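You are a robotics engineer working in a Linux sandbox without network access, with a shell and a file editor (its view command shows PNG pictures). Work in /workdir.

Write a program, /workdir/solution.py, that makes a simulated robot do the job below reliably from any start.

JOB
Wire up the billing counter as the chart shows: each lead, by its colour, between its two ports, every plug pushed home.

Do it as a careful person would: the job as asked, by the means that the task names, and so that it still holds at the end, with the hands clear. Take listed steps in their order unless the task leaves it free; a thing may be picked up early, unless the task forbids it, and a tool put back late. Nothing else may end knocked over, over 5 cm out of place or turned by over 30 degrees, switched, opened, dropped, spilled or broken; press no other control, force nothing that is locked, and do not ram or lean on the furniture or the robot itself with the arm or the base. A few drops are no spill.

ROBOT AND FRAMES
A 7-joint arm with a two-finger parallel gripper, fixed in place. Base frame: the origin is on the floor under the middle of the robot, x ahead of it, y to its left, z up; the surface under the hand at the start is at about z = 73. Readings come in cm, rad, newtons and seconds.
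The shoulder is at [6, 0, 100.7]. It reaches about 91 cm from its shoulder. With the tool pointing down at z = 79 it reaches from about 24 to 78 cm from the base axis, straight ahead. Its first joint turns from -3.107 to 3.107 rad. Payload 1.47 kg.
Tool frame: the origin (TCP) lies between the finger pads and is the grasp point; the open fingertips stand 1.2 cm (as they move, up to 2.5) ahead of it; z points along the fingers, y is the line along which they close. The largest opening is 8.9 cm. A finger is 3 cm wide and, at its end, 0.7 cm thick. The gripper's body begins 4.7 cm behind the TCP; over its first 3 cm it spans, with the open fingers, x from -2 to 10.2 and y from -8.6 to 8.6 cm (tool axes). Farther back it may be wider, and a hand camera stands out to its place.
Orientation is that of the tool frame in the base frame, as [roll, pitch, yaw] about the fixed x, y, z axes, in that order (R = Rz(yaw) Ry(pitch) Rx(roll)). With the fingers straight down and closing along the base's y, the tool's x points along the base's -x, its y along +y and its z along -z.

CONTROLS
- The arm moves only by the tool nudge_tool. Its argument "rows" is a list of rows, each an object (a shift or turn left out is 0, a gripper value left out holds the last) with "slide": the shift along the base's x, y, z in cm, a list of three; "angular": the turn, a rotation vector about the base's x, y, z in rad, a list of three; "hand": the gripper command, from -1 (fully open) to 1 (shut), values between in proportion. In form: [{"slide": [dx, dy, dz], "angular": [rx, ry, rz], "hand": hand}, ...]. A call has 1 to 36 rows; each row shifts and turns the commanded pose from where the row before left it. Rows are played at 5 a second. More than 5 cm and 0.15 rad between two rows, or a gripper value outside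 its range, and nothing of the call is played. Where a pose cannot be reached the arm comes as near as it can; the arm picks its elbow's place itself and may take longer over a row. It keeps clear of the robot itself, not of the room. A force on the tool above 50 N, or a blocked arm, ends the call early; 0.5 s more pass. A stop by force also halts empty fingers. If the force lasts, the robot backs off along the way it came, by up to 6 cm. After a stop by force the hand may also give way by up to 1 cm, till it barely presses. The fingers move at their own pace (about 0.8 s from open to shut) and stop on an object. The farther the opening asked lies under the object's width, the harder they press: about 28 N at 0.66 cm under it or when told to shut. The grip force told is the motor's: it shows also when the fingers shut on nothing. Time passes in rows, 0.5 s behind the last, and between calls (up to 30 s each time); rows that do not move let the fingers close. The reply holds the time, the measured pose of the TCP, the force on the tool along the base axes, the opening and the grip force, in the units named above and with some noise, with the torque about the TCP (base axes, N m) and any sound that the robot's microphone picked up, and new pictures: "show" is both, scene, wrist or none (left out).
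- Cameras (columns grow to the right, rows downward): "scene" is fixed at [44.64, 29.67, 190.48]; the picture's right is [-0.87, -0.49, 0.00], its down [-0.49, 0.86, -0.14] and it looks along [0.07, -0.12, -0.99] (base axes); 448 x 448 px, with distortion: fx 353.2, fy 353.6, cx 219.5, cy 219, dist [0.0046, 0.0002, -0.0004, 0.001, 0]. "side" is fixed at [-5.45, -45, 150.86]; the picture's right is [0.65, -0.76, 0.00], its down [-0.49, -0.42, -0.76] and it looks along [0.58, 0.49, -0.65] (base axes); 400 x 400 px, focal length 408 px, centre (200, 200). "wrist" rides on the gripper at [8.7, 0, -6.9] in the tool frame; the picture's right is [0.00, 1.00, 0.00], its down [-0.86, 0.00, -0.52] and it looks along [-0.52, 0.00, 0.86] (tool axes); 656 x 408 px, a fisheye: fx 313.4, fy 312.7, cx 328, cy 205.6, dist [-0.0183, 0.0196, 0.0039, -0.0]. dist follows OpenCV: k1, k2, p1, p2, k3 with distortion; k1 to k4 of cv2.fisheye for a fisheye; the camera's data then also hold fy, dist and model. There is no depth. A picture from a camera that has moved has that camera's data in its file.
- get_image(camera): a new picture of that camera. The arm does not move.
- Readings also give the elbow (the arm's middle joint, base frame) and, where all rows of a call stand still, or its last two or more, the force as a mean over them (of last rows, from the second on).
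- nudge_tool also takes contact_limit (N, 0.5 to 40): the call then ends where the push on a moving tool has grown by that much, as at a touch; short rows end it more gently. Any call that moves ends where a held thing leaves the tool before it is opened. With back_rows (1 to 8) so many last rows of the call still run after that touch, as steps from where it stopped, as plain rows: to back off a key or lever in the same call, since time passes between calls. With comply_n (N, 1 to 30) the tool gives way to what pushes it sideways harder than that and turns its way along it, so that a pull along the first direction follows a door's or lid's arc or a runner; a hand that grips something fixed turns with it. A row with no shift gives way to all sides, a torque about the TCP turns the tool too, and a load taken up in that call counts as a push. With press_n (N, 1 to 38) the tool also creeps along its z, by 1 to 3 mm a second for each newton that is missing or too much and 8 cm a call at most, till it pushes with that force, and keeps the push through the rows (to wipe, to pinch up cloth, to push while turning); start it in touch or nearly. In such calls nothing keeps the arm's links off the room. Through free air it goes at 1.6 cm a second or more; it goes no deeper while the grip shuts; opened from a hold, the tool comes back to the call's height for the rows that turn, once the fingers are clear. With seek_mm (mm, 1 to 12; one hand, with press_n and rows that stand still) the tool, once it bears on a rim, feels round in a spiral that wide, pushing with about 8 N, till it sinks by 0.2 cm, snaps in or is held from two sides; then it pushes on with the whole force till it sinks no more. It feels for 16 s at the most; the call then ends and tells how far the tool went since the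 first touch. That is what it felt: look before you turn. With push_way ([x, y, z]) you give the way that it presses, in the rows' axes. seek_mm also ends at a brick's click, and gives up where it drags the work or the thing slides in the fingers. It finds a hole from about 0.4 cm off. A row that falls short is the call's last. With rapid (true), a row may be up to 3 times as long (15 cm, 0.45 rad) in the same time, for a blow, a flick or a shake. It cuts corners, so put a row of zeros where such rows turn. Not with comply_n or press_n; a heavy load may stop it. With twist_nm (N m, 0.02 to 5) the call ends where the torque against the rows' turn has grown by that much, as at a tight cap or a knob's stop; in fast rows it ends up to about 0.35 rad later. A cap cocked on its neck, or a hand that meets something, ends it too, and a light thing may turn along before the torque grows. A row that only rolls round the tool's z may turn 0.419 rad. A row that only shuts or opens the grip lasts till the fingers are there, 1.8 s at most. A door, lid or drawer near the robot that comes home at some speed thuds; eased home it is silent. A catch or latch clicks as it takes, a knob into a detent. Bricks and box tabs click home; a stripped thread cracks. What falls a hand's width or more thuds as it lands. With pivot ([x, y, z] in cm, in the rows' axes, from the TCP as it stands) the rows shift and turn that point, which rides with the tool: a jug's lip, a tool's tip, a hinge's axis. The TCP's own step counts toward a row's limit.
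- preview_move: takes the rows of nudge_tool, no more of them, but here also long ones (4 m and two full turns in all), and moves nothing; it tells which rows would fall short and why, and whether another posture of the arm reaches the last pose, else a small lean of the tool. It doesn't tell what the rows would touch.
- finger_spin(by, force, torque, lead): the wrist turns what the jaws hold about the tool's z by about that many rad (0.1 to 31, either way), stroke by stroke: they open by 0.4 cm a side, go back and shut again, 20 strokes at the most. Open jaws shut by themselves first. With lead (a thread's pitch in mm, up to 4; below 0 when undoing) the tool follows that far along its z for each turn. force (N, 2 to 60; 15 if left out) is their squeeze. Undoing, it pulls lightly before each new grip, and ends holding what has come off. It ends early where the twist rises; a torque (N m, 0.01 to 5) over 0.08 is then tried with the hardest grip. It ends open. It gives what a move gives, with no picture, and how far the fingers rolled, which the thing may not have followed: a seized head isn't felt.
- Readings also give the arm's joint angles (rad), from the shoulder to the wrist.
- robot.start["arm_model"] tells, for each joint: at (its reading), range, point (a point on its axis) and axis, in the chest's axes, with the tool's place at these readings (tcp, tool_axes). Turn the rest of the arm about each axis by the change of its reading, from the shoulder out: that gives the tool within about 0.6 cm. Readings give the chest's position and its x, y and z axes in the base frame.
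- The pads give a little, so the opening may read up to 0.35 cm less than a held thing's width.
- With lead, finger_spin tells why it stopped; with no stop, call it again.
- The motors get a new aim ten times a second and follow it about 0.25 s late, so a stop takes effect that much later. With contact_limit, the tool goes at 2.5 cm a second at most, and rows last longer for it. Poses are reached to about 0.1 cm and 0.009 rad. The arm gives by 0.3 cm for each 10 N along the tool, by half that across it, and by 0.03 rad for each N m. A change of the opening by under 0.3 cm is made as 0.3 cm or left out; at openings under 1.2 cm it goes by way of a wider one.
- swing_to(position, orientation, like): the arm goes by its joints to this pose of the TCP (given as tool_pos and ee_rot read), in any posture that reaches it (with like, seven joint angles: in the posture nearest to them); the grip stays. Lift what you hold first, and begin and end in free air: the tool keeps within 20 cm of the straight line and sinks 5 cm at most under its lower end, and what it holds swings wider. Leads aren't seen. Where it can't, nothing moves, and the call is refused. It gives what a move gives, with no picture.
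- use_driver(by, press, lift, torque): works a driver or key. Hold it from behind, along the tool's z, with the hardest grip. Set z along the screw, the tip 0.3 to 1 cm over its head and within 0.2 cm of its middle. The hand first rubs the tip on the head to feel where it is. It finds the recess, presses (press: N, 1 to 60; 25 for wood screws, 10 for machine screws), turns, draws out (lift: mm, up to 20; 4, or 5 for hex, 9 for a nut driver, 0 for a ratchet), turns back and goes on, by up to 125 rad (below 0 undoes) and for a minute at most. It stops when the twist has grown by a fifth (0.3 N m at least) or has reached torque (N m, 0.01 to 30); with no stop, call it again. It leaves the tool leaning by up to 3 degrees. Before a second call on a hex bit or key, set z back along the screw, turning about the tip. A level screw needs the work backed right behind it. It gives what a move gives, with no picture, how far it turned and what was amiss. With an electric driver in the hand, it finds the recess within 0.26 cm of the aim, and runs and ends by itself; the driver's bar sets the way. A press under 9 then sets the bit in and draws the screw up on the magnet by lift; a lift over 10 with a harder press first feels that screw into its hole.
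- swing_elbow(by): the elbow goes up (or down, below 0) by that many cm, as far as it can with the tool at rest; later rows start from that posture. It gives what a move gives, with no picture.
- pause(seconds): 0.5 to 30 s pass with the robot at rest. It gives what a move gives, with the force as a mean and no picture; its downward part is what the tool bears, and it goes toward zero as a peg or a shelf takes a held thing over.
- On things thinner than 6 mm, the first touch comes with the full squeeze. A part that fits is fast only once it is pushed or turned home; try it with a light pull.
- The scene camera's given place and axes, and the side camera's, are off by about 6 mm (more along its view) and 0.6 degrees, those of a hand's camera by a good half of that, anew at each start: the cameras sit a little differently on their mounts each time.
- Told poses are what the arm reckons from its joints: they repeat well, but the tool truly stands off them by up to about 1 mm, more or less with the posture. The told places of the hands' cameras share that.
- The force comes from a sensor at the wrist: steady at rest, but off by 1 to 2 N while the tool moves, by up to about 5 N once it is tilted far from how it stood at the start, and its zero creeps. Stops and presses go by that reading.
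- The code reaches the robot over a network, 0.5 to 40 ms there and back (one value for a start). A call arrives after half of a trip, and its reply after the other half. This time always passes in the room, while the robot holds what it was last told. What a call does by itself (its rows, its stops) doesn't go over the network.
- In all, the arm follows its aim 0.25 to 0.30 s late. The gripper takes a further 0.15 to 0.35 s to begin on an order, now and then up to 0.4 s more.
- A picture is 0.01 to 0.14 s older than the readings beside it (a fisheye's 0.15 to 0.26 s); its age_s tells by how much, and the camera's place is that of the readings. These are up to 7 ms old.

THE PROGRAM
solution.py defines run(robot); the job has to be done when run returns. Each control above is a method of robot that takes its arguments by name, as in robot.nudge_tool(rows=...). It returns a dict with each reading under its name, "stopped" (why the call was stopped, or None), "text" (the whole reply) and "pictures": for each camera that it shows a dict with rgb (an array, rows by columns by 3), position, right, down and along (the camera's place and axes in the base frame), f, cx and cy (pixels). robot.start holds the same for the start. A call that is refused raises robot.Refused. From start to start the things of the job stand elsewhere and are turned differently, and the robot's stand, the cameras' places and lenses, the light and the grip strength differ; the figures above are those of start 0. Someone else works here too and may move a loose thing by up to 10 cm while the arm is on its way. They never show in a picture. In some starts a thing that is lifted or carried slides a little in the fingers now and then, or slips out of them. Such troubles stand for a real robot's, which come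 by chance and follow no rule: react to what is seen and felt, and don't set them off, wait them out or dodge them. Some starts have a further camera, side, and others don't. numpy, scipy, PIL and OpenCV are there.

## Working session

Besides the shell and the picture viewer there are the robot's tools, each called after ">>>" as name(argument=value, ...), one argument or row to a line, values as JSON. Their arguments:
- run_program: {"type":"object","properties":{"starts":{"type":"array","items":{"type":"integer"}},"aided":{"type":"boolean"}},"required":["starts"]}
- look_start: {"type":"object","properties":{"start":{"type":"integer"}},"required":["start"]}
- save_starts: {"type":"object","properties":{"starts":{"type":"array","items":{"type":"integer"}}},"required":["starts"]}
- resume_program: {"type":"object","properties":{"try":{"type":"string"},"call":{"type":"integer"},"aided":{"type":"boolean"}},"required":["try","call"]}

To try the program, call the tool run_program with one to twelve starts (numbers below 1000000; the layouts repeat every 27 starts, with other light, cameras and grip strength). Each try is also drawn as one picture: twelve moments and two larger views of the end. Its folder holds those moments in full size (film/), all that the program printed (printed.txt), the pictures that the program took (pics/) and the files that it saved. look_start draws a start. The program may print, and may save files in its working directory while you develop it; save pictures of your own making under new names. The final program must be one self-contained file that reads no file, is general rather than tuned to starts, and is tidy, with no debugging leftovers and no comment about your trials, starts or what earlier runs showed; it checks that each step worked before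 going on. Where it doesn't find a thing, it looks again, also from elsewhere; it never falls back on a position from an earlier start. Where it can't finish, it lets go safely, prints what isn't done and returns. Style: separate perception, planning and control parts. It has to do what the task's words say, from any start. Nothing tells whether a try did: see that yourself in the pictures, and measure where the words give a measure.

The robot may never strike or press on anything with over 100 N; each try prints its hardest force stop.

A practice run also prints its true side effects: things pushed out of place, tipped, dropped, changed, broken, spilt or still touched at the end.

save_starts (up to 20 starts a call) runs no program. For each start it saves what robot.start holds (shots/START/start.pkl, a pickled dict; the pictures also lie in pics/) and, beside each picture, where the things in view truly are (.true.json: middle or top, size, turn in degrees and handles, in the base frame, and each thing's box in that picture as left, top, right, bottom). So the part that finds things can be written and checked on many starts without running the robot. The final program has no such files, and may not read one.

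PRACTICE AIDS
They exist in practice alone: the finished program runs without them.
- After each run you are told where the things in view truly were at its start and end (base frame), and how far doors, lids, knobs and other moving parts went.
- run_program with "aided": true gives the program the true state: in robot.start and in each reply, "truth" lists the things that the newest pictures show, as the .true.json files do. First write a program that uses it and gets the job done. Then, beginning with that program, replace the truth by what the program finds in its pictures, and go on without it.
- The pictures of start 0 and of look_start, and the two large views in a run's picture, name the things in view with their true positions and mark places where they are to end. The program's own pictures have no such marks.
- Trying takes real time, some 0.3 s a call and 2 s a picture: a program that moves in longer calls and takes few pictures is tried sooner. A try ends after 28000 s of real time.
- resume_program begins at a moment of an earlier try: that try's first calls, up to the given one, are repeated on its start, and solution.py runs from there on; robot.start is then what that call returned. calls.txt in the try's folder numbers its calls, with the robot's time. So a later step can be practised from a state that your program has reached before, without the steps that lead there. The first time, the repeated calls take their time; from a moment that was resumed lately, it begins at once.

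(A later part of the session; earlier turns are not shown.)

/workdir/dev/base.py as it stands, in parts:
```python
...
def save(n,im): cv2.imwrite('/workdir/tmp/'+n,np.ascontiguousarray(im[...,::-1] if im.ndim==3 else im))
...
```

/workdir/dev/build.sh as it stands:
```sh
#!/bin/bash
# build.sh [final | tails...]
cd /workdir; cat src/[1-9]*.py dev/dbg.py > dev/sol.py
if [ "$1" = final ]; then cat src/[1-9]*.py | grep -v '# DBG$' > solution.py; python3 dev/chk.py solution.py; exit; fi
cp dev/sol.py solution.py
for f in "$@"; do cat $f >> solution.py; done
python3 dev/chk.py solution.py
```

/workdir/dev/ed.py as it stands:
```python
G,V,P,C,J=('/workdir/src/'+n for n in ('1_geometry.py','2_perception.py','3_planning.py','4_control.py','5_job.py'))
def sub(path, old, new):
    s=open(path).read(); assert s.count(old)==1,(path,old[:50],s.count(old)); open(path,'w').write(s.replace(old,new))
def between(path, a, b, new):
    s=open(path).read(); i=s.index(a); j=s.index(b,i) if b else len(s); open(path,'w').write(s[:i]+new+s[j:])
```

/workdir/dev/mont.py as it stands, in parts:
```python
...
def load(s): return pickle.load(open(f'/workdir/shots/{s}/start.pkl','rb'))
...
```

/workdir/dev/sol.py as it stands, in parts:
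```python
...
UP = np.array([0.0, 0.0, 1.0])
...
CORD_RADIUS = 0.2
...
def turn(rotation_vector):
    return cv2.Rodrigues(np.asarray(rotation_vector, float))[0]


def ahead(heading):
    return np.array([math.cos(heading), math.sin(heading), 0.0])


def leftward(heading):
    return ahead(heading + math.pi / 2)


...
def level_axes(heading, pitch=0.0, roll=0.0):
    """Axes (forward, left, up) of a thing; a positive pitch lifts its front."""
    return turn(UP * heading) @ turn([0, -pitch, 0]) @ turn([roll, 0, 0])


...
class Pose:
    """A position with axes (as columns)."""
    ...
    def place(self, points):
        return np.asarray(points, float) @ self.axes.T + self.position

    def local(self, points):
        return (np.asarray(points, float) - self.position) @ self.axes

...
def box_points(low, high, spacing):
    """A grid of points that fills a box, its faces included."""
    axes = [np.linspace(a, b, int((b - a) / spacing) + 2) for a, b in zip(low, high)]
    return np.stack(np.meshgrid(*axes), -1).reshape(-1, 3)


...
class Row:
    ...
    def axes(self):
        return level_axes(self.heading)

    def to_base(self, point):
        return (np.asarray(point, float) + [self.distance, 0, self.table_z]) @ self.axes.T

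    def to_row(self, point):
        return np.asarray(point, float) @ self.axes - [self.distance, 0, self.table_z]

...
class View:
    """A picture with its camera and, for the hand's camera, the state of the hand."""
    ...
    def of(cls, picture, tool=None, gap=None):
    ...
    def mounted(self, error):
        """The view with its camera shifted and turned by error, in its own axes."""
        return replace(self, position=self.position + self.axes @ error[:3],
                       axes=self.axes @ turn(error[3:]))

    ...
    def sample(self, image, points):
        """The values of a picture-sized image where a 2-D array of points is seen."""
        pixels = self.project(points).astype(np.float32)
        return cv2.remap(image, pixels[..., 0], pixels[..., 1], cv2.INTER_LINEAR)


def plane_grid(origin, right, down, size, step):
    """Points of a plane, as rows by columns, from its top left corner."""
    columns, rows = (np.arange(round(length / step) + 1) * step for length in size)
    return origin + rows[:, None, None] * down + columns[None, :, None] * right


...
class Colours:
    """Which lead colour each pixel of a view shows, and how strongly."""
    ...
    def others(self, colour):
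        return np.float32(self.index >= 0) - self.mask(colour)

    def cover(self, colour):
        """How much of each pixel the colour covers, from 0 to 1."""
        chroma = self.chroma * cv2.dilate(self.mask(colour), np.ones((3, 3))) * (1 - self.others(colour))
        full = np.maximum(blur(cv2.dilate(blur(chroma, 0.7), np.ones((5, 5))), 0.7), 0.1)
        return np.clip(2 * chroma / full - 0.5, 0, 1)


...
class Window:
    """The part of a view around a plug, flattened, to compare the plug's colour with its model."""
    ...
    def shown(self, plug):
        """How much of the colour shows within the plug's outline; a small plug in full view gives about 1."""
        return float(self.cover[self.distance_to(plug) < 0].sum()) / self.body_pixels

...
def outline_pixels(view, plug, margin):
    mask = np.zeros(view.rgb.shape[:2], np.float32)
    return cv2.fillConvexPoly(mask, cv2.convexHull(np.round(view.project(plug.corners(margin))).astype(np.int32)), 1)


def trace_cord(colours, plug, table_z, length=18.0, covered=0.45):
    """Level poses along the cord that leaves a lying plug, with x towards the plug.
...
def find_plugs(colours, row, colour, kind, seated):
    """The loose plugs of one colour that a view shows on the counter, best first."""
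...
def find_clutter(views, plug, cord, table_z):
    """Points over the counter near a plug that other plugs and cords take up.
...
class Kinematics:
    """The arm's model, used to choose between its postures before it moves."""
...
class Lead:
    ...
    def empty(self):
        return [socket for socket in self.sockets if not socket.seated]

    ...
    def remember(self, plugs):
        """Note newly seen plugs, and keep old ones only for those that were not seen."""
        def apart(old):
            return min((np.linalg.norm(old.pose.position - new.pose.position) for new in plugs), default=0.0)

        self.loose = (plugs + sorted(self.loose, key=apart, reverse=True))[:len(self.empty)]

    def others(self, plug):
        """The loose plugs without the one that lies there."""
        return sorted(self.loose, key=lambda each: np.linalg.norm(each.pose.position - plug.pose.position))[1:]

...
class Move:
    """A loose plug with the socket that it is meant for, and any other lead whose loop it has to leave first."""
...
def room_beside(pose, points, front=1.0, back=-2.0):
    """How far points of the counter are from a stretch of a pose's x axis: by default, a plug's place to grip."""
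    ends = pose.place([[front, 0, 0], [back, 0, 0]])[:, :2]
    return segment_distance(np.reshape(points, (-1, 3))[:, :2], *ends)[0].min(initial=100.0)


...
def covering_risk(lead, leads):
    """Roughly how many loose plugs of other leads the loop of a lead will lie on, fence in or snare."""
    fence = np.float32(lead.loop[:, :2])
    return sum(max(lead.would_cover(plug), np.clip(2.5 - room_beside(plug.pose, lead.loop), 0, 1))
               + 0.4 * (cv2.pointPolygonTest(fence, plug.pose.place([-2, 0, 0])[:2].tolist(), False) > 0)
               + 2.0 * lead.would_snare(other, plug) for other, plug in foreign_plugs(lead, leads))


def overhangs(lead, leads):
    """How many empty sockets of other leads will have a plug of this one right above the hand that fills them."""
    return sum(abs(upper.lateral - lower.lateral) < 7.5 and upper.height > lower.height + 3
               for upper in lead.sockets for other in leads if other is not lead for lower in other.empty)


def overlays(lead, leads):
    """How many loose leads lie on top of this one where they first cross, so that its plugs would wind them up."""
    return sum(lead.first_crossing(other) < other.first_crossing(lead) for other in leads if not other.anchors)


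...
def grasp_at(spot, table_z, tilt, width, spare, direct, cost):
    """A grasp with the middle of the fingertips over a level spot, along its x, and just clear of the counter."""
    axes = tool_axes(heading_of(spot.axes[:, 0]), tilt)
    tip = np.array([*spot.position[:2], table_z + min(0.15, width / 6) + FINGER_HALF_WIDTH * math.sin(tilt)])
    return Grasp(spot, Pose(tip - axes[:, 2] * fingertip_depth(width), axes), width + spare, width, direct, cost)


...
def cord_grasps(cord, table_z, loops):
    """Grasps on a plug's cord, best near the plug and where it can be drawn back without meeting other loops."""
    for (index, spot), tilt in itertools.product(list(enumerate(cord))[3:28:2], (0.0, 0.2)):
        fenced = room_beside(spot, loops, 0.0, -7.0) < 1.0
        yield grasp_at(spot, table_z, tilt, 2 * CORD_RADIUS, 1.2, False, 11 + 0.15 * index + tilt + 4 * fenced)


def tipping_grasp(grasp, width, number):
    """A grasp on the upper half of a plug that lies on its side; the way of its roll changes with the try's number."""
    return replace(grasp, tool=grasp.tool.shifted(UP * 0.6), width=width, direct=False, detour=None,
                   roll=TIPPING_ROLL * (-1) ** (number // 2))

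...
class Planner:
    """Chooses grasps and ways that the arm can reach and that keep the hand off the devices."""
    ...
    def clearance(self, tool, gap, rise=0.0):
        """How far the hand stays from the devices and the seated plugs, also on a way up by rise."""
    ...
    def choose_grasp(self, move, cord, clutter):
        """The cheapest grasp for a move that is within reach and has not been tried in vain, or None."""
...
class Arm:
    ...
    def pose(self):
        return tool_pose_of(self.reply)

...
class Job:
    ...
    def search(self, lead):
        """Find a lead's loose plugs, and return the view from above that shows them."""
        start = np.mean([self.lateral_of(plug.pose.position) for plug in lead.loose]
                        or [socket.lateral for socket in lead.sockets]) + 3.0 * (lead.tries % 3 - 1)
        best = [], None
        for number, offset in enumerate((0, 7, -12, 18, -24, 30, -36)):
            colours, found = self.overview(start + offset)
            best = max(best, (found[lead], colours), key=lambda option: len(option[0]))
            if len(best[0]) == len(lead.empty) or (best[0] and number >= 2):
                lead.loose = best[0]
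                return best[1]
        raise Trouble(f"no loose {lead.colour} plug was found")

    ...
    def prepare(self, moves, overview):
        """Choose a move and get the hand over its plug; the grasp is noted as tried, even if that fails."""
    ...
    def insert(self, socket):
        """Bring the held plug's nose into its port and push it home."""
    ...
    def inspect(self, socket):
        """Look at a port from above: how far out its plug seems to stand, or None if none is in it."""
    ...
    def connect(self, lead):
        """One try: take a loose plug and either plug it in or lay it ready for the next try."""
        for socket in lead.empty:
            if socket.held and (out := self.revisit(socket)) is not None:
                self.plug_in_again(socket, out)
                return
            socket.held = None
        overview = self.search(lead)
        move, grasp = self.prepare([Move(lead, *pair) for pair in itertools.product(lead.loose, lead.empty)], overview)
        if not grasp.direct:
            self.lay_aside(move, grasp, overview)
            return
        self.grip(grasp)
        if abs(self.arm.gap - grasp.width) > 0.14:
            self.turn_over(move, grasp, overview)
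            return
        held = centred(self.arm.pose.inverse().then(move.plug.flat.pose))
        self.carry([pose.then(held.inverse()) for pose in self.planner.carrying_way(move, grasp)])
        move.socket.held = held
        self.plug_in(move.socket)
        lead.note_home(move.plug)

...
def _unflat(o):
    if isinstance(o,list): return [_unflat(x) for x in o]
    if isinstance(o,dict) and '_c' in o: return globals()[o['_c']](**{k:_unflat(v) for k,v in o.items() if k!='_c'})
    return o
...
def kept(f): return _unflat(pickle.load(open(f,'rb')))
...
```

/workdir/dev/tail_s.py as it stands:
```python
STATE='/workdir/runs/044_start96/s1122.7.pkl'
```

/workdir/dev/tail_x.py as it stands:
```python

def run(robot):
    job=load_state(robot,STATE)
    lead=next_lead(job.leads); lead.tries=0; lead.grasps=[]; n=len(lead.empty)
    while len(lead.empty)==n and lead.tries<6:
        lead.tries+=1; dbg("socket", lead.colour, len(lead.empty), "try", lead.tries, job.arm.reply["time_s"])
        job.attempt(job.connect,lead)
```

View /workdir/tmp/s.png

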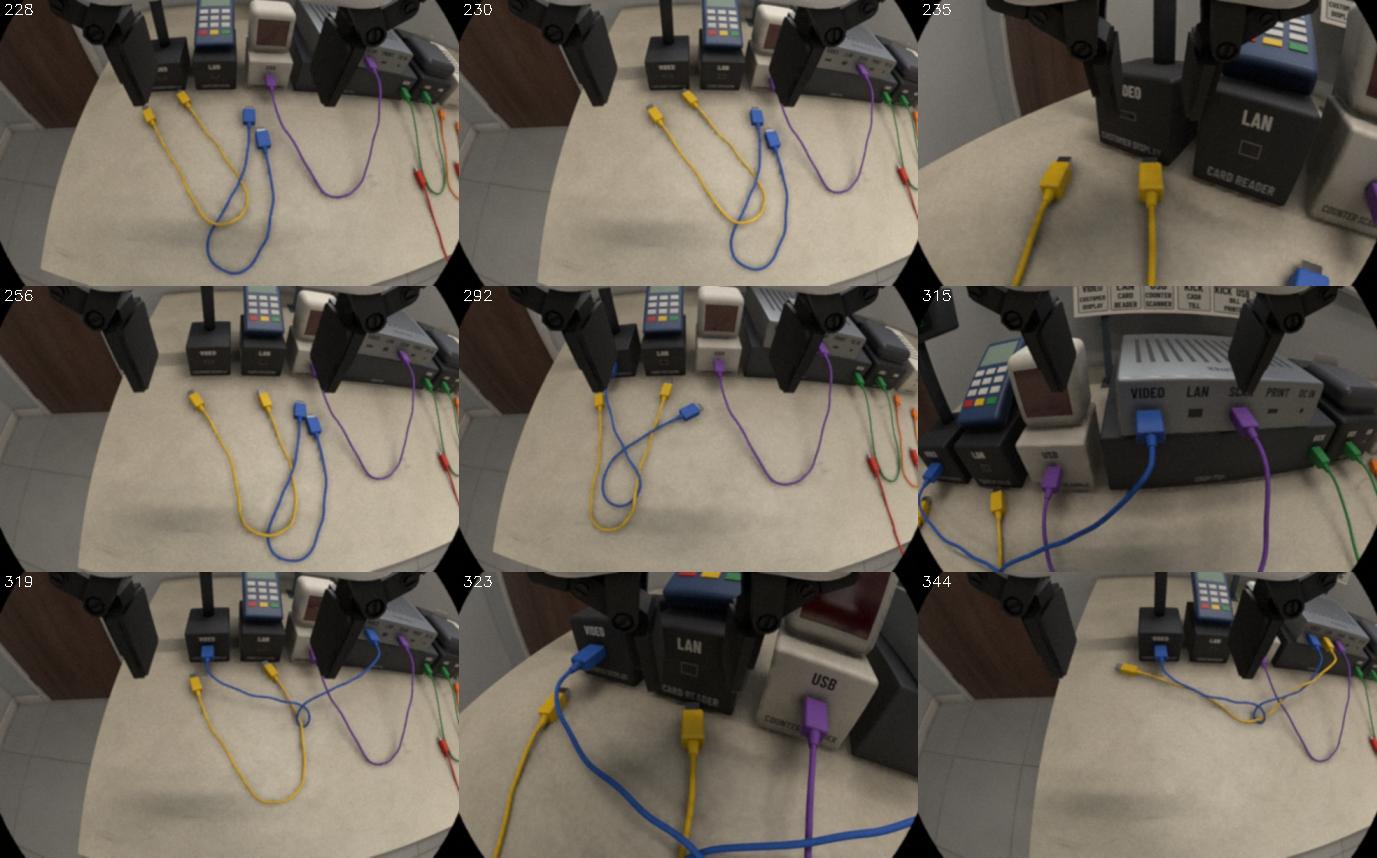

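```bash
cd /workdir; cat dev/t_first.py | head -40; ls runs/047_start78/s*.pkl | tr '\n' ' '; sed -n '/^def find_plugs/,/^def trace_cord/p' src/2_perception.py; sed -n '/^def trace_cord/,/^def find_crossings/p' src/2_perception.py
```

```text
import glob,re,collections,numpy as np
st=collections.defaultdict(list)
for f in glob.glob('runs/0[23]*_start*/log.txt'):
    if int(f[5:8])<22: continue
    cur=None; first={}; second={}; n2=collections.Counter(); last={}
    for l in open(f):
        m=re.match(r'socket (\w+) (\d) try',l)
        if m: cur=(m[1],int(m[2])); n2[cur]+=1
        elif l.startswith('socket'): cur=None
        m=re.search(r'-> (-?\d+) ',l)
        if m and cur and l.startswith('  plug'): last[cur]=int(m[1])
    for c in ('red','orange','green','purple','yellow','blue'):
        if (c,1) in last and (c,2) in last:
            left_first=last[c,2]>last[c,1]
            outer=left_first if c in('purple','yellow','blue') else not left_first
            st[c,'outer first' if outer else 'inner first'].append(n2[c,1])
for k in sorted(st): print(k,len(st[k]),round(np.mean(st[k]),2),dict(sorted(collections.Counter(st[k]).items())))
runs/047_start78/s1001.8.pkl runs/047_start78/s107.3.pkl runs/047_start78/s1070.2.pkl runs/047_start78/s1127.8.pkl runs/047_start78/s1194.4.pkl runs/047_start78/s1209.5.pkl runs/047_start78/s1212.8.pkl runs/047_start78/s1216.1.pkl runs/047_start78/s1219.3.pkl runs/047_start78/s1222.6.pkl runs/047_start78/s1226.0.pkl runs/047_start78/s1229.2.pkl runs/047_start78/s1232.4.pkl runs/047_start78/s1235.9.pkl runs/047_start78/s1239.4.pkl runs/047_start78/s1242.7.pkl runs/047_start78/s154.9.pkl runs/047_start78/s207.2.pkl runs/047_start78/s271.3.pkl runs/047_start78/s330.1.pkl runs/047_start78/s387.7.pkl runs/047_start78/s454.5.pkl runs/047_start78/s515.7.pkl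 runs/047_start78/s586.1.pkl runs/047_start78/s656.4.pkl runs/047_start78/s719.0.pkl runs/047_start78/s790.1.pkl runs/047_start78/s806.0.pkl runs/047_start78/s809.9.pkl runs/047_start78/s813.7.pkl runs/047_start78/s817.5.pkl runs/047_start78/s821.3.pkl runs/047_start78/s824.9.pkl runs/047_start78/s884.2.pkl runs/047_start78/s941.8.pkl def find_plugs(colours, row, colour, kind, seated):
    """The loose plugs of one colour that a view shows on the counter, best first."""
    view, step = colours.view, 0.1
    corner = row.to_base([0.5, row.to_row(view.position)[1] + 45.0, 0.8])
    grid = plane_grid(corner, -leftward(row.heading), -ahead(row.heading), (90.0, 45.0), step)
    cover = colours.cover(colour) * colours.open
    uncovered = 1 - 0.7 * blur(view.sample(colours.others(colour), grid), 0.55 / step)
    for plug in seated:
        cover *= 1 - outline_pixels(view, plug, 0.3)
    plugs = []
    for _ in range(4):
        bulk = blur(view.sample(cover, grid), 0.55 / step) / uncovered
        if bulk.max() < 0.55:
            break
        point = grid[np.unravel_index(bulk.argmax(), bulk.shape)]
        guesses = [lying(colour, kind, point, heading, row.table_z) for heading in np.arange(16) * math.pi / 8]
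        guess = min(guesses, key=Window(colours, guesses[0]).cost)
        plug = fit_lying(colours, guess, row.table_z)
        cover *= (1 - outline_pixels(view, plug, 0.3)) * (1 - outline_pixels(view, guess, -0.2))
        if (plug.fit > 0.6 and Window(colours, plug).shown(plug) > 0.3
                and all(np.linalg.norm(plug.pose.position - other.pose.position) > 1.3 for other in plugs)):
            plugs.append(plug)
    return sorted(plugs, key=lambda plug: -plug.fit)


def own_pixels(colours, plug, cord):
    """1 where a view shows a plug and the traced part of its cord."""
    view = colours.view
    mask = outline_pixels(view, plug, 0.25)
    for spot in [plug.pose.shifted(-2.0 * plug.pose.axes[:, 0])] + cord:
        radius = 0.55 * view.focal[0] / np.linalg.norm(spot.position - view.position)
        cv2.circle(mask, np.round(view.project(spot.position)).astype(int).tolist(), round(radius), 1, -1)
    return mask * colours.mask(plug.colour)


def find_clutter(views, plug, cord, table_z):
    """Points over the counter near a plug that other plugs and cords take up.

    A point is taken if all the views that see it show the same colour there.  Where only one view
    sees it, its height can't be told, and what shows is taken to lie on the counter.
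    """
    points = box_points([-18, -10, 0.2], [6, 10, 8.0], CLUTTER_STEP)
    points = Pose(np.array([*plug.pose.position[:2], table_z]), level_axes(plug.heading)).place(points)
    bits, witnesses = np.full(len(points), 255, np.uint8), np.zeros(len(points), int)
    for colours in views:
        image = np.uint8(2.0 ** colours.index * (1 - own_pixels(colours, plug, cord)))  # one bit for each colour
        pixels = np.round(colours.view.project(points)).astype(int)
        columns, rows = np.clip(pixels, 0, np.array(image.shape[::-1]) - 1).T
        seen = colours.open[rows, columns] > 0
        bits, witnesses = np.where(seen, bits & image[rows, columns], bits), witnesses + seen
        points, bits, witnesses = points[bits > 0], bits[bits > 0], witnesses[bits > 0]
    return points[(witnesses > 1) | ((witnesses == 1) & (points[:, 2] < table_z + 0.7))]


def find_obstacles(colours, row, plug):
    """Points of the counter round a plug that a view does not show to be bare, but for the plug and its cord."""
    corner = row.to_base([-3.0, row.to_row(plug.pose.position)[1] + 25.0, 0.4])
    grid = plane_grid(corner, -leftward(row.heading), -ahead(row.heading), (50.0, 22.0), 0.2)
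    own = own_pixels(colours, plug, trace_cord(colours, plug, row.table_z))
    bare = colours.view.sample(((colours.index < 0) + own) * colours.open, grid)
    return grid[::2, ::2][cv2.erode(bare, np.ones((2, 2)))[::2, ::2] < 0.5]


def fit_held(colours, plug):
    """Where a plug sits between the fingers, in which it may have slid down or pitched."""
    return fit_plug([Window(colours, plug, gripped=True)], plug, (0, 0.1, 0.3, 0, 0.05, 0))


def fit_seated(colours, plug):
    """How far out of its port a plug seems to stand, and how well the view agrees that it is there."""
    found = fit_plug([Window(colours, plug)], plug, (0.5, 0.1, 0, 0, 0, 0.05))
    return -plug.pose.local(found.pose.position)[0], found.fit
def trace_cord(colours, plug, table_z, length=18.0, covered=0.45):
    """Level poses along the cord that leaves a lying plug, with x towards the plug.

    covered is how much another colour counts, as the cord may run beneath it.
    """
    cover, step = colours.cover(plug.colour) + covered * colours.others(plug.colour), 0.5
    point, heading = plug.pose.place([-BODY_LENGTH / 2 - BOOT_LENGTH, 0, 0]), plug.heading
    poses = []
    while len(poses) * step < length:
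        point[2] = max(point[2] - 0.04, table_z + CORD_RADIUS)
        headings = heading + np.linspace(-0.4, 0.4, 17)
        rays = point - np.array([ahead(each) for each in headings])[:, None] * np.linspace(0.3, 1.8, 9)[:, None]
        support = blur(colours.view.sample(cover, rays).mean(1), 1.5).ravel()
        if support.max() < 0.35:
            break
        heading = headings[support.argmax()]
        point = point - step * ahead(heading)
        poses.append(Pose(point.copy(), level_axes(heading)))
    return poses


def find_crossings(colours, plug, plugs, table_z):
```

```bash
cd /workdir; cat dev/st.py | head -30; sed -n 1,25p dev/t_miss.py; cat dev/rs.sh
```

```text
import glob,re,sys,numpy as np,collections
nose=dict(blue=.9,purple=.9,orange=.9,yellow=1.3,green=1.3,red=1.0)
R=collections.defaultdict(list)
for d in sorted(sum((glob.glob(f'/workdir/runs/{r}_start*') for r in sys.argv[1:]),[])):
    try: L=open(d+'/log.txt').read().split('\n')
    except: continue
    cur=None; A=[]
    for i,l in enumerate(L):
        if l.startswith('socket'): col=l.split()[1]; n=0
        if l.startswith('  held'): cur=dict(d=d[14:],col=col,ev=[],n=n,held=l); n+=1; A.append(cur)
        if cur and l.startswith('  out') and 'press_n' in L[i-1]:
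            o=np.array(l.split('[')[1].split(']')[0].split(),float); F=np.array(l.split('[')[2].split(']')[0].split(),float)
            p=L[i-1]; q=p.split('q[')[1].split(']')[0].split(); t='seek' if 'seek_mm' in p else p.split("press_n': ")[1][:2]
            cur['ev'].append((t,nose.get(col,0)-o[0]-.21,o[1:],F,'SNAP' in l,'seek' in l,float(q[6]),float(q[2]),p.split('p[')[1].split(']')[0].split()[2]))
    for a in A:
        e=a['ev']
        if not e: continue
        ok=any(x[4] for x in e); sk=any(x[0]=='seek' for x in e)
        if ok and not sk: R[a['col']].append(e[0][1])
        else: print(a['d'],a['col'][:3],a['n'],'z',e[0][8],'q6',e[0][6],'q2',e[0][7],' '.join(f"{x[0]}:{x[1]:.2f}"+(f"(y{x[2][0]:.2f} z{x[2][1]:.2f} Fz{x[3][2]:.0f}{' sank' if x[5] else ''})" if x[0]=='seek' else '') for k,x in enumerate(e) if k==0 or x[0]!=e[k-1][0]),'OK' if ok else 'FAIL')
for k,v in R.items(): print(k,len(v),np.round(np.percentile(v,[0,5,25,50,75,95,100]),2))
"""t_miss.py RUN_start n : survey from the first n wrist views; tells at which stage each port is lost"""
import sys, glob, json, pickle
sys.path.insert(0,'/workdir/dev')
import sol
from sol import *
from PIL import Image
def views_of(d):
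    fs=sorted(glob.glob(f'/workdir/runs/{d}/pics/*_wrist.json'),key=lambda f:int(f.split('/')[-1].split('_')[0]))
    T=np.array([[0,-0.857,-0.516],[1,0,0],[0,-0.516,0.857]]); out=[]
    for f in fs[1:70]:
        m=json.load(open(f)); m['rgb']=np.array(Image.open(f[:-4]+'png').convert('RGB')); v=View.of(m)
        ax=Rotation.from_matrix(v.axes@T.T).as_matrix(); tool=Pose(v.position-ax@[8.7,0,-6.9],ax)
        if tool.position[2]<92: out.append(replace(v,tool=tool,gap=8.88))
    return out
def state_of(d):
    row,leads,mount,*_=pickle.load(open(sorted(glob.glob(f'/workdir/runs/{d}/s*.pkl'))[0],'rb'))
    return sol._unflat(row),sol._unflat(leads),mount
if __name__=='__main__':
    d,n=sys.argv[1],int(sys.argv[2]); row,leads,mount=state_of(d); views=views_of(d)[:n]
    r2,ports,m2=survey_ports(views,row); vs=[v.mounted(mount) for v in views]
    labs=[(c,i,a) for i,v in enumerate(views) for c,a in find_labels(v,row)]
    for l in leads:
        for s in l.sockets:
            ok=any(np.linalg.norm(p.centre-s.port.centre)<0.5 for p in ports)
            if not ok or len(sys.argv)>3:
#!/bin/bash
# rs.sh RUN_start time [tail]: build with the tail and the state at that time; prints the call number
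cd /workdir; echo "STATE='/workdir/runs/$1/s$2.pkl'" > dev/tail_s.py; bash dev/build.sh dev/tail_s.py ${3:-dev/tail_x.py}; grep " $2 s" runs/$1/calls.txt
```

```bash
cd /workdir; cat > tmp/o.py <<'E'
import sys,pickle,json,glob
sys.path.insert(0,'/workdir/dev')
import sol
from sol import *
from PIL import Image
d='047_start78'
def st(t):
    row,leads,mount,idle,start=pickle.load(open(f'/workdir/runs/{d}/s{t}.pkl','rb')); return sol._unflat(row),sol._unflat(leads),mount,start
for t in ('107.3','454.5','515.7','586.1'):
    row,leads,mount,_=st(t); print(t)
    for l in leads:
        if l.empty and l.colour in('blue','yellow'): print('  ',l.colour,round(covering_risk(l,leads),2),overhangs(l,leads),overlays(l,leads),[row.to_row(p.pose.position)[:2].round(1).tolist() for p in l.loose],[(row.to_row(p)[:2].round().tolist(),c[:2]) for p,c in l.crossings])
def view(n):
    f=glob.glob(f'/workdir/runs/{d}/pics/{n:03d}_wrist.json')[0]
    T=np.array([[0,-0.857,-0.516],[1,0,0],[0,-0.516,0.857]])
    m=json.load(open(f)); m['rgb']=np.array(Image.open(f[:-4]+'png').convert('RGB')); v=View.of(m)
    ax=Rotation.from_matrix(v.axes@T.T).as_matrix(); tool=Pose(v.position-ax@[8.7,0,-6.9],ax)
    return replace(v,tool=tool,gap=8.88).mounted(mount)
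import inspect
src=inspect.getsource(sol.find_plugs).replace("        cover *= (1 - outline_pixels(view, plug, 0.3)) *","        print('   ',row.to_row(point)[:2].round(1),round(float(bulk.max()),2),row.to_row(plug.pose.position)[:2].round(1),round(plug.heading-row.heading,2),round(plug.fit,2),round(Window(colours, plug).shown(plug),2))\n        cover *= (1 - outline_pixels(view, plug, 0.3)) *")
exec(src,sol.__dict__)
L=[l for l in leads if l.colour=='blue'][0]
for n in (228,256,259,261,263):
    print(n); sol.find_plugs(Colours(view(n)),row,'blue',L.kind,[])
E
python3 tmp/o.py
```

```text
107.3
   blue 4.4 0 1 [[-7.8, 14.3], [-7.0, 21.5]] [([-25.0, 24.0], 'ye'), ([-26.0, 24.0], 'ye'), ([-25.0, 24.0], 'ye'), ([-26.0, 24.0], 'ye')]
   yellow 4.2 0 0 [[-6.9, 36.5], [-2.9, 30.5]] []
454.5
   blue 3.4 0 1 [[-11.9, 16.5], [-7.1, 21.5]] [([-25.0, 24.0], 'ye'), ([-26.0, 24.0], 'ye'), ([-25.0, 24.0], 'ye'), ([-26.0, 24.0], 'ye'), ([-25.0, 24.0], 'ye'), ([-26.0, 24.0], 'ye'), ([-25.0, 24.0], 'ye'), ([-26.0, 24.0], 'ye'), ([-25.0, 24.0], 'ye'), ([-26.0, 24.0], 'ye'), ([-25.0, 24.0], 'ye'), ([-26.0, 24.0], 'ye'), ([-25.0, 24.0], 'ye'), ([-26.0, 24.0], 'ye'), ([-25.0, 24.0], 'ye'), ([-26.0, 24.0], 'ye')]
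   yellow 1.8 0 0 [[-2.9, 30.4], [-6.9, 36.4]] []
515.7
   blue 3.4 0 0 [[-11.7, 16.4], [-7.0, 18.4]] [([-25.0, 24.0], 'ye'), ([-26.0, 24.0], 'ye'), ([-25.0, 24.0], 'ye'), ([-26.0, 24.0], 'ye'), ([-25.0, 24.0], 'ye'), ([-26.0, 24.0], 'ye'), ([-25.0, 24.0], 'ye'), ([-26.0, 24.0], 'ye'), ([-25.0, 24.0], 'ye'), ([-26.0, 24.0], 'ye'), ([-25.0, 24.0], 'ye'), ([-26.0, 24.0], 'ye'), ([-25.0, 24.0], 'ye'), ([-26.0, 24.0], 'ye'), ([-25.0, 24.0], 'ye'), ([-26.0, 24.0], 'ye'), ([-25.0, 24.0], 'ye'), ([-26.0, 24.0], 'ye'), ([-25.0, 24.0], 'ye'), ([-25.0, 24.0], 'ye')]
   yellow 0.8 0 1 [[-6.9, 36.4], [-2.9, 30.4]] [([-15.0, 23.0], 'bl'), ([-16.0, 22.0], 'bl'), ([-18.0, 20.0], 'bl'), ([-19.0, 20.0], 'bl')]
586.1
   blue 2.4 0 0 [[-11.7, 16.4], [-7.0, 18.4]] [([-25.0, 24.0], 'ye'), ([-26.0, 24.0], 'ye'), ([-25.0, 24.0], 'ye'), ([-26.0, 24.0], 'ye'), ([-25.0, 24.0], 'ye'), ([-26.0, 24.0], 'ye'), ([-25.0, 24.0], 'ye'), ([-26.0, 24.0], 'ye'), ([-25.0, 24.0], 'ye'), ([-26.0, 24.0], 'ye'), ([-25.0, 24.0], 'ye'), ([-26.0, 24.0], 'ye'), ([-25.0, 24.0], 'ye'), ([-26.0, 24.0], 'ye'), ([-25.0, 24.0], 'ye'), ([-26.0, 24.0], 'ye'), ([-25.0, 24.0], 'ye'), ([-26.0, 24.0], 'ye'), ([-25.0, 24.0], 'ye'), ([-25.0, 24.0], 'ye'), ([-25.0, 24.0], 'ye'), ([-25.0, 24.0], 'ye')]
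   yellow 0.8 0 1 [[-6.8, 36.4], [-6.9, 24.4]] [([-15.0, 23.0], 'bl'), ([-16.0, 22.0], 'bl'), ([-18.0, 20.0], 'bl'), ([-19.0, 20.0], 'bl'), ([-18.0, 20.0], 'bl'), ([-19.0, 20.0], 'bl')]
228
    [-11.8  16.4] 0.96 [-11.7  16.4] 0.1 0.85 1.82
    [-7.  18.5] 0.95 [-7.  18.4] -0.04 0.84 1.66
256
    [-11.7  16.4] 0.96 [-11.7  16.4] 0.11 0.76 1.78
    [-8.4 18.3] 0.95 [-8.9 18.1] 0.42 0.58 1.72
259
    [-8.9 18.4] 0.96 [-9.  18.2] 0.39 0.47 1.72
    [-12.3  16.3] 0.93 [-11.7  16.4] 0.13 0.78 1.8
261
    [-11.7  16.4] 0.96 [-11.7  16.4] 0.11 0.77 1.8
    [-8.4 18.3] 0.94 [-9.  18.2] 0.38 0.57 1.73
263
    [-8.8 18.4] 0.97 [-9.1 18.2] 0.3 0.46 1.7
    [-12.5  16.3] 0.92 [-11.6  16.5] 0.16 0.76 1.83
```

```bash
cd /workdir; cat > tmp/o.py <<'E'
import sys,pickle,json,glob
sys.path.insert(0,'/workdir/dev')
import sol
from sol import *
from PIL import Image
d='047_start78'
row,leads,mount,idle,start=pickle.load(open(f'/workdir/runs/{d}/s790.1.pkl','rb')); row,leads=sol._unflat(row),sol._unflat(leads)
ts=[]
for k in (51,52,53):
    view,plug,grasp,clutter=sol.kept(f'/workdir/runs/{d}/k{k:03d}_plug.pkl')
    c=Colours(view); cord=trace_cord(c,plug,row.table_z)
    print([row.to_row(s.position)[:2].round(1).tolist() for s in cord[::3]])
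    corner=row.to_base([2,46,0.2]); grid=plane_grid(corner,-leftward(row.heading),-ahead(row.heading),(36,20),0.06)
    im=view.sample(view.rgb,grid).copy(); cv=(view.sample(c.cover('yellow')+0.45*c.others('yellow'),grid).clip(0,1)*255).astype(np.uint8)
    for s in cord:
        a,b,_=row.to_row(s.position); cv2.circle(im,(int((46-b)/.06),int((2-a)/.06)),2,(255,0,0),-1)
    ts.append(np.hstack([im,np.dstack([cv]*3)]))
Image.fromarray(np.vstack(ts[:2])).save('/workdir/tmp/s.png')
E
python3 tmp/o.py; sed -n '/^def fingertip_depth/,/^def hand_points/p' src/1_geometry.py
```

```text
[[-3.7, 37.3], [-4.2, 35.9], [-4.8, 34.5], [-5.4, 33.1], [-6.0, 31.7]]
[[-3.7, 37.2], [-4.2, 35.8], [-4.8, 34.4], [-5.4, 33.1], [-5.9, 31.7], [-6.3, 30.2]]
[[-3.7, 37.3], [-4.2, 35.9], [-4.8, 34.5], [-5.4, 33.1], [-6.0, 31.7]]
def fingertip_depth(gap):
    """How far the fingertips stand ahead of the TCP; the fingers ride on links."""
    return math.sqrt(5.5 ** 2 - (gap / 2 - 0.9) ** 2) - 2.99


def finger_boxes(gap):
    """Boxes (low corner, high corner) in the tool frame that hold both fingers."""
    tip, half = fingertip_depth(gap), gap / 2
    boxes = []
    for width, near, far, top, foot in ((1.5, 0.0, 0.6, 1.8, 0.0), (1.5, 0.0, 1.25, 4.0, 1.8),
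                                        (1.8, 0.3, 1.9, 5.4, 4.1), (1.5, 0.3, 3.4, 7.5, 5.4)):
        boxes.append(([-width, half + near, tip - top], [width, half + far, tip - foot]))
        boxes.append(([-width, -half - far, tip - top], [width, -half - near, tip - foot]))
    return np.array(boxes)


def box_points(low, high, spacing):
    """A grid of points that fills a box, its faces included."""
    axes = [np.linspace(a, b, int((b - a) / spacing) + 2) for a, b in zip(low, high)]
    return np.stack(np.meshgrid(*axes), -1).reshape(-1, 3)


def hand_points(gap):
```

View /workdir/tmp/s.png

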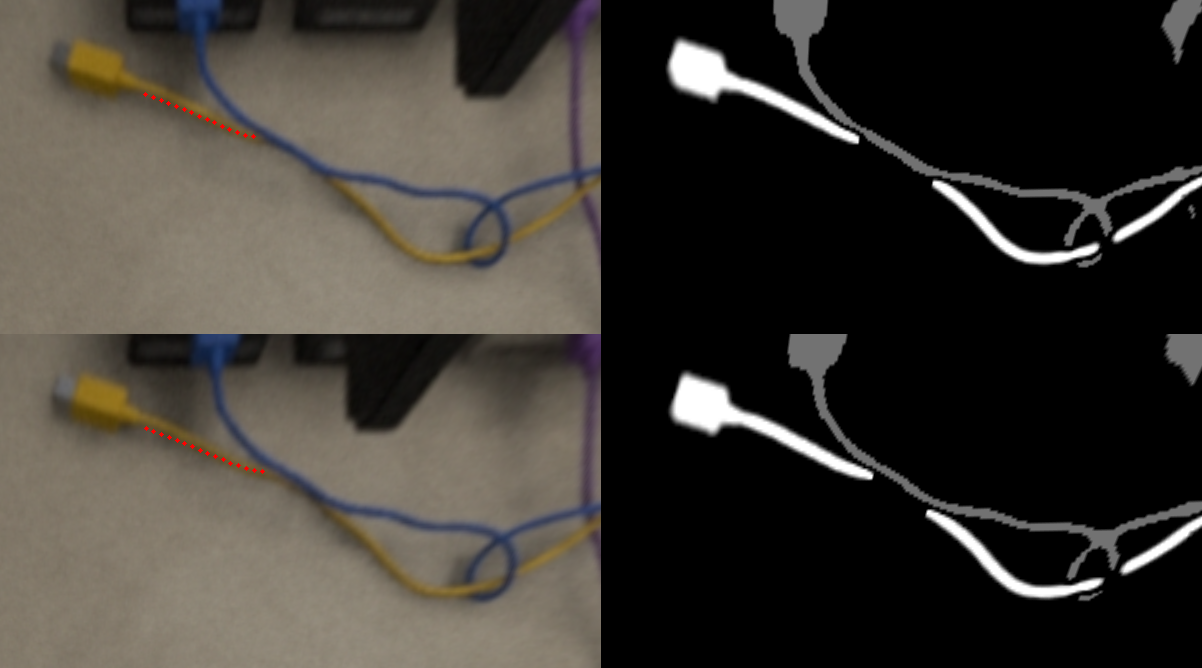

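```bash
cd /workdir; cp -r src dev/src_047; cat > tmp/o.py <<'E'
import sys,pickle,json,glob,inspect,time
sys.path.insert(0,'/workdir/dev')
import sol
from sol import *
d='047_start78'
row,leads,mount,idle,start=pickle.load(open(f'/workdir/runs/{d}/s790.1.pkl','rb')); row,leads=sol._unflat(row),sol._unflat(leads)
P=Planner(Kinematics(start),row,leads); L=[l for l in leads if l.colour=='yellow'][0]
src=inspect.getsource(sol.trace_cord)
for th in (0.35,0.28,0.2):
  exec(src.replace('< 0.35',f'< {th}'),sol.__dict__)
  for k in (51,52,53):
    view,plug,grasp,clutter=sol.kept(f'/workdir/runs/{d}/k{k:03d}_plug.pkl')
    c=Colours(view); cord=sol.trace_cord(c,plug,row.table_z); cl=find_clutter([c],plug,cord,row.table_z)
    mv=Move(L,plug,L.empty[0]); g=P.choose_grasp(mv,cord,cl)
    print(th,len(cord),row.to_row(cord[-1].position)[:2].round(1),g and (round(g.cost,1),row.to_row(g.spot.position)[:2].round(1),g.side))
# skewed body grasps
level=Pose(plug.pose.position,level_axes(plug.heading))
for skew in (0.3,0.45,0.6,0.8,1.0,1.25):
  best=[]
  for back in (-1.5,-0.7,0,0.7,1.4):
    for across in (0,0.6,1.2):
      for tilt in (0.25,0.5):
        spot=Pose(level.place([-back,across,0]),level_axes(plug.heading-skew))
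        pts=spot.local(level.place(box_points([-3.5,-.2,0],[-2.5,.2,0],.2).tolist()+box_points([-2.5,-.4,0],[-1.5,.4,0],.2).tolist()+box_points([-1.5,-.85,0],[1.5,.85,0],.2).tolist()+box_points([1.5,-.6,0],[2.8,.6,0],.2).tolist()))
        half=np.abs(pts[np.abs(pts[:,0])<1.65,1]).max()
        g=grasp_at(spot,row.table_z,tilt,1.7,2*half+0.6-1.7,False,0)
        best.append((round(P.clearance(g.tool,g.opening,15.0),2),back,across,tilt,round(g.opening,1)))
  print(skew,sorted(best)[-2:])
for i in range(3,len(cord),2):
  print(i,row.to_row(cord[i].position)[:2].round(1),[round(P.clearance((g:=grasp_at(Pose(cord[i].position,level_axes(cord[i].heading-s)),row.table_z,t,0.4,1.2+3*math.tan(s),False,0)).tool,g.opening,15),1) for s,t in((0,.2),(0,.5),(0.4,.2),(.4,.5),(.7,.5))])
E
python3 tmp/o.py
```

```text
0.35 15 [-6.2 30.8] None
0.35 16 [-6.3 30.2] None
0.35 15 [-6.2 30.8] None
0.28 36 [-12.1  22.3] (np.float64(33.4), array([-6.6, 29.3]), -1)
0.28 36 [-9.4 20.8] (np.float64(33.9), array([-6.7, 28.3]), -1)
0.28 36 [-12.1  22.3] (np.float64(33.9), array([-6.6, 29.3]), -1)
0.2 36 [-12.1  22.3] (np.float64(33.4), array([-6.6, 29.3]), -1)
0.2 36 [-9.4 20.8] (np.float64(33.9), array([-6.7, 28.3]), -1)
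0.2 36 [-12.1  22.3] (np.float64(33.9), array([-6.6, 29.3]), -1)
0.3 [(np.float64(-0.65), 1.4, 1.2, 0.5, np.float64(4.6)), (np.float64(-0.61), -0.7, 1.2, 0.5, np.float64(5.8))]
0.45 [(np.float64(-0.48), -0.7, 0.6, 0.5, np.float64(5.1)), (np.float64(-0.35), -1.5, 1.2, 0.5, np.float64(6.7))]
0.6 [(np.float64(-0.26), -1.5, 0.6, 0.5, np.float64(6.2)), (np.float64(-0.24), 0, 1.2, 0.25, np.float64(6.1))]
0.8 [(np.float64(-0.09), -1.5, 0.6, 0.25, np.float64(6.9)), (np.float64(0.12), -1.5, 1.2, 0.25, np.float64(8.6))]
1.0 [(np.float64(0.11), -1.5, 0.6, 0.5, np.float64(8.5)), (np.float64(0.12), -0.7, 0, 0.5, np.float64(6.4))]
1.25 [(np.float64(0.12), -1.5, 1.2, 0.25, np.float64(11.0)), (np.float64(0.13), -1.5, 1.2, 0.5, np.float64(11.0))]Traceback (most recent call last):
  File "/workdir/tmp/o.py", line 30, in <module>
    print(i,row.to_row(cord[i].position)[:2].round(1),[round(P.clearance((g:=grasp_at(Pose(cord[i].position,level_axes(cord[i].heading-s)),row.table_z,t,0.4,1.2+3*math.tan(s),False,0)).tool,g.opening,15),1) for s,t in((0,.2),(0,.5),(0.4,.2),(.4,.5),(.7,.5))])
                                                                                                                       ^^^^^^^^^^^^^^^
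AttributeError: 'Pose' object has no attribute 'heading'
```

```bash
cd /workdir; sed -i 's/cord\[i\].heading-s/heading_of(cord[i].axes[:,0])-s/; s/^for th in (0.35,0.28,0.2)/for th in (0.28,)/; s/^for skew in .*/for skew in ():/; s/\[round(P.clearance((g:=/[round(float(P.clearance((g:=/; s/g.opening,15),1) for s,t/g.opening,15)),1) for s,t/' tmp/o.py; python3 tmp/o.py
```

```text
0.28 36 [-12.1  22.3] (np.float64(33.4), array([-6.6, 29.3]), -1)
0.28 36 [-9.4 20.8] (np.float64(33.9), array([-6.7, 28.3]), -1)
0.28 36 [-12.1  22.3] (np.float64(33.9), array([-6.6, 29.3]), -1)
3 [-4.2 35.9] [-1.9, -1.1, -0.7, -0.7, -0.7]
5 [-4.6 34.9] [-1.6, -0.8, -0.7, -0.7, -0.2]
7 [-5. 34.] [-1.1, -0.7, -0.5, -0.4, 0.7]
9 [-5.4 33.1] [-0.7, -0.2, 0.5, 0.6, 1.1]
11 [-5.8 32.2] [-0.4, 0.4, 0.8, 1.4, 1.6]
13 [-6.1 31.3] [-0.1, 0.6, 1.0, 2.2, 2.1]
15 [-6.2 30.3] [-0.2, 0.2, 0.6, 1.8, 2.6]
17 [-6.6 29.3] [0.5, 1.4, 1.8, 2.6, 2.3]
19 [-7.1 28.4] [1.2, 2.3, 2.8, 3.1, 2.7]
21 [-7.6 27.6] [1.7, 2.8, 3.3, 3.7, 3.3]
23 [-8.1 26.8] [3.2, 3.2, 4.1, 4.4, 4.0]
25 [-8.8 26. ] [3.7, 3.0, 4.0, 4.1, 4.7]
27 [-9.4 25.2] [3.1, 2.9, 3.6, 3.8, 5.4]
29 [-10.1  24.5] [3.0, 3.1, 3.5, 4.8, 5.8]
31 [-10.7  23.7] [3.1, 3.5, 3.8, 5.8, 5.7]
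33 [-11.5  23.1] [3.3, 4.3, 4.8, 6.0, 6.1]
35 [-12.1  22.3] [3.2, 4.5, 4.9, 6.1, 6.5]
```

```bash
cd /workdir/dev; python3 - <<'E'
from ed import *
sub(V,'if support.max() < 0.35:','if support.max() < 0.28:')
sub(P,'''    """Grasps on a plug's cord, best near the plug and where it can be drawn back without meeting other loops."""
    for (index, spot), tilt in itertools.product(list(enumerate(cord))[3:28:2], (0.0, 0.2)):
        fenced = room_beside(spot, loops, 0.0, -7.0) < 1.0
        yield grasp_at(spot, table_z, tilt, 2 * CORD_RADIUS, 1.2, False, 11 + 0.15 * index + tilt + 4 * fenced)
''','''    """Grasps on a plug's cord, best near the plug and where it can be drawn back without meeting other loops.

    Askew, the hand gets at a cord that runs along the devices.
    """
    for index, spot in list(enumerate(cord))[3:28:2]:
        cost = 11 + 0.15 * index + 4 * (room_beside(spot, loops, 0.0, -7.0) < 1.0)
        for tilt, skew in ((0.0, 0.0), (0.2, 0.0), (0.4, 0.55), (0.4, -0.55)):
            askew, spare = Pose(spot.position, turn(UP * skew) @ spot.axes), 1.2 + 3.2 * abs(skew)
            yield grasp_at(askew, table_z, tilt, 2 * CORD_RADIUS, spare, False, cost + tilt + 6 * abs(skew))
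''')
sub(J,'''        """Find a lead's loose plugs, and return the view from above that shows them."""''','''        """A lead's loose plugs, or at least one of them, with the view from above that shows them."""''')
sub(J,'''                lead.loose = best[0]
                return best[1]
''','''                lead.remember(best[0])
                return best
''')
sub(J,'''        overview = self.search(lead)
        move, grasp = self.prepare([Move(lead, *pair) for pair in itertools.product(lead.loose, lead.empty)], overview)
''','''        plugs, overview = self.search(lead)
        move, grasp = self.prepare([Move(lead, *pair) for pair in itertools.product(plugs, lead.empty)], overview)
''')
E
cd /workdir; bash dev/build.sh; cat > tmp/o.py <<'E'
import sys,pickle,glob,inspect,multiprocessing as mp
sys.path.insert(0,'/workdir/dev')
import sol
from sol import *
src=inspect.getsource(sol.trace_cord); exec(src.replace('< 0.28','< 0.35').replace('def trace_cord','def old_trace'),sol.__dict__)
def one(f):
    cv2.setNumThreads(1)
    view,plug,grasp,clutter=sol.kept(f); c=Colours(view)
    a,b=sol.old_trace(c,plug,73.0),sol.trace_cord(c,plug,73.0)
    if len(a)!=len(b):
        own=view.sample(c.cover(plug.colour),np.array([[s.position for s in b[len(a):]]]))[0]
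        return f[14:],plug.colour,len(a),len(b),''.join('#' if x>.4 else '.' for x in own)
fs=sorted(glob.glob('/workdir/runs/047*/k*_plug.pkl'))[::2]
with mp.Pool(4) as p: R=[r for r in p.map(one,fs) if r]
print(len(fs),len(R))
for r in R:
    if '78/' not in r[0]: print(*r)
E
python3 tmp/o.py; cat dev/tail_x.py; bash dev/rs.sh 047_start78 790.1
```

```text
unused ['load_state']
231 38
047_start51/k003_plug.pkl blue 12 13 #
047_start51/k015_plug.pkl red 18 19 #
047_start51/k047_plug.pkl yellow 12 13 #
047_start51/k057_plug.pkl red 21 22 #
047_start51/k059_plug.pkl red 21 22 #
047_start72/k055_plug.pkl red 14 15 #
047_start72/k071_plug.pkl red 14 15 #
047_start72/k075_plug.pkl red 14 15 #
047_start73/k012_plug.pkl purple 12 13 #
047_start73/k018_plug.pkl blue 33 34 #
047_start73/k028_plug.pkl yellow 25 26 #
047_start73/k030_plug.pkl yellow 12 13 #
047_start73/k058_plug.pkl red 28 29 #
047_start73/k060_plug.pkl red 12 13 #
047_start73/k064_plug.pkl red 12 13 #
047_start87/k004_plug.pkl green 20 21 .
047_start87/k036_plug.pkl blue 13 14 #
047_start87/k052_plug.pkl purple 13 14 #
047_start87/k065_plug.pkl purple 1 2 .
047_start87/k071_plug.pkl purple 7 36 ....#########..##############
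047_start88/k061_plug.pkl red 11 12 .
047_start92/k005_plug.pkl blue 18 19 #
047_start92/k007_plug.pkl blue 16 17 #
047_start92/k027_plug.pkl yellow 21 22 #
047_start92/k057_plug.pkl green 13 14 #
047_start92/k074_plug.pkl orange 14 15 #
047_start96/k111_plug.pkl red 12 13 .

def run(robot):
    job=load_state(robot,STATE)
    lead=next_lead(job.leads); lead.tries=0; lead.grasps=[]; n=len(lead.empty)
    while len(lead.empty)==n and lead.tries<6:
        lead.tries+=1; dbg("socket", lead.colour, len(lead.empty), "try", lead.tries, job.arm.reply["time_s"])
        job.attempt(job.connect,lead)
294 790.1 s nudge_tool
```

>>> resume_program(
  try="047_start78",
  call=294,
)

```text
start 78: the program ran to its end; ended at 1059 s after 94 calls; force stops 0; side effects: none; picture: runs/048_start78/film.png
truly, at the start (base frame, cm): yellow lead middle [50.1, 26.2, 73.4]; yellow plug middle [59.8, 36.6, 73.7], turned -57.0 degrees; yellow plug middle [63.8, 30.6, 73.7], turned -57.0 degrees; blue lead middle [45.5, 19.4, 73.4]; blue plug middle [59.4, 21.5, 73.7], turned -97.0 degrees; blue plug middle [58.6, 14.3, 73.6], turned -96.0 degrees; purple lead middle [44.1, -1.1, 73.3]; purple plug middle [56.0, 6.6, 73.6], turned -72.0 degrees; purple plug middle [58.2, -0.3, 73.6], turned -72.0 degrees; green lead middle [46.7, -14.7, 73.4]; green plug middle [58.1, -7.0, 73.7], turned -64.0 degrees; green plug middle [61.3, -13.5, 73.7], turned -64.0 degrees; red lead middle [31.8, -16.9, 73.1]; red plug middle [45.8, -15.2, 73.7], turned -98.0 degrees; red plug middle [44.8, -22.3, 73.7], turned -98.0 degrees; orange lead middle [48.9, -32.1, 73.3]
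truly, at the end (base frame, cm): yellow lead middle [55.6, 13.8, 77.0]; yellow plug middle [65.1, 24.5, 76.9], turned -90.0 degrees; yellow plug middle [65.1, 0.3, 83.4], turned -91.0 degrees; blue lead middle [55.3, 18.3, 76.7]; blue plug middle [64.9, 4.6, 83.4], turned -94.0 degrees; blue plug middle [64.8, 34.4, 77.0], turned -86.0 degrees; purple lead middle [52.6, 4.3, 76.7]; purple plug middle [64.9, 14.5, 77.0], turned -90.0 degrees; purple plug middle [64.9, -4.0, 83.3], turned -90.0 degrees; green lead middle [51.6, -21.4, 74.7]; green plug middle [65.1, -18.2, 76.9], turned -90.0 degrees; green plug middle [65.1, -26.5, 77.0], turned -90.0 degrees; red lead middle [33.0, -23.4, 73.2]; red plug middle [46.0, -15.2, 73.7], turned -80.0 degrees; red plug middle [46.6, -31.5, 73.7], turned -97.0 degrees; orange lead middle [48.9, -32.1, 73.3]
Setback: the lead caught on something.
```

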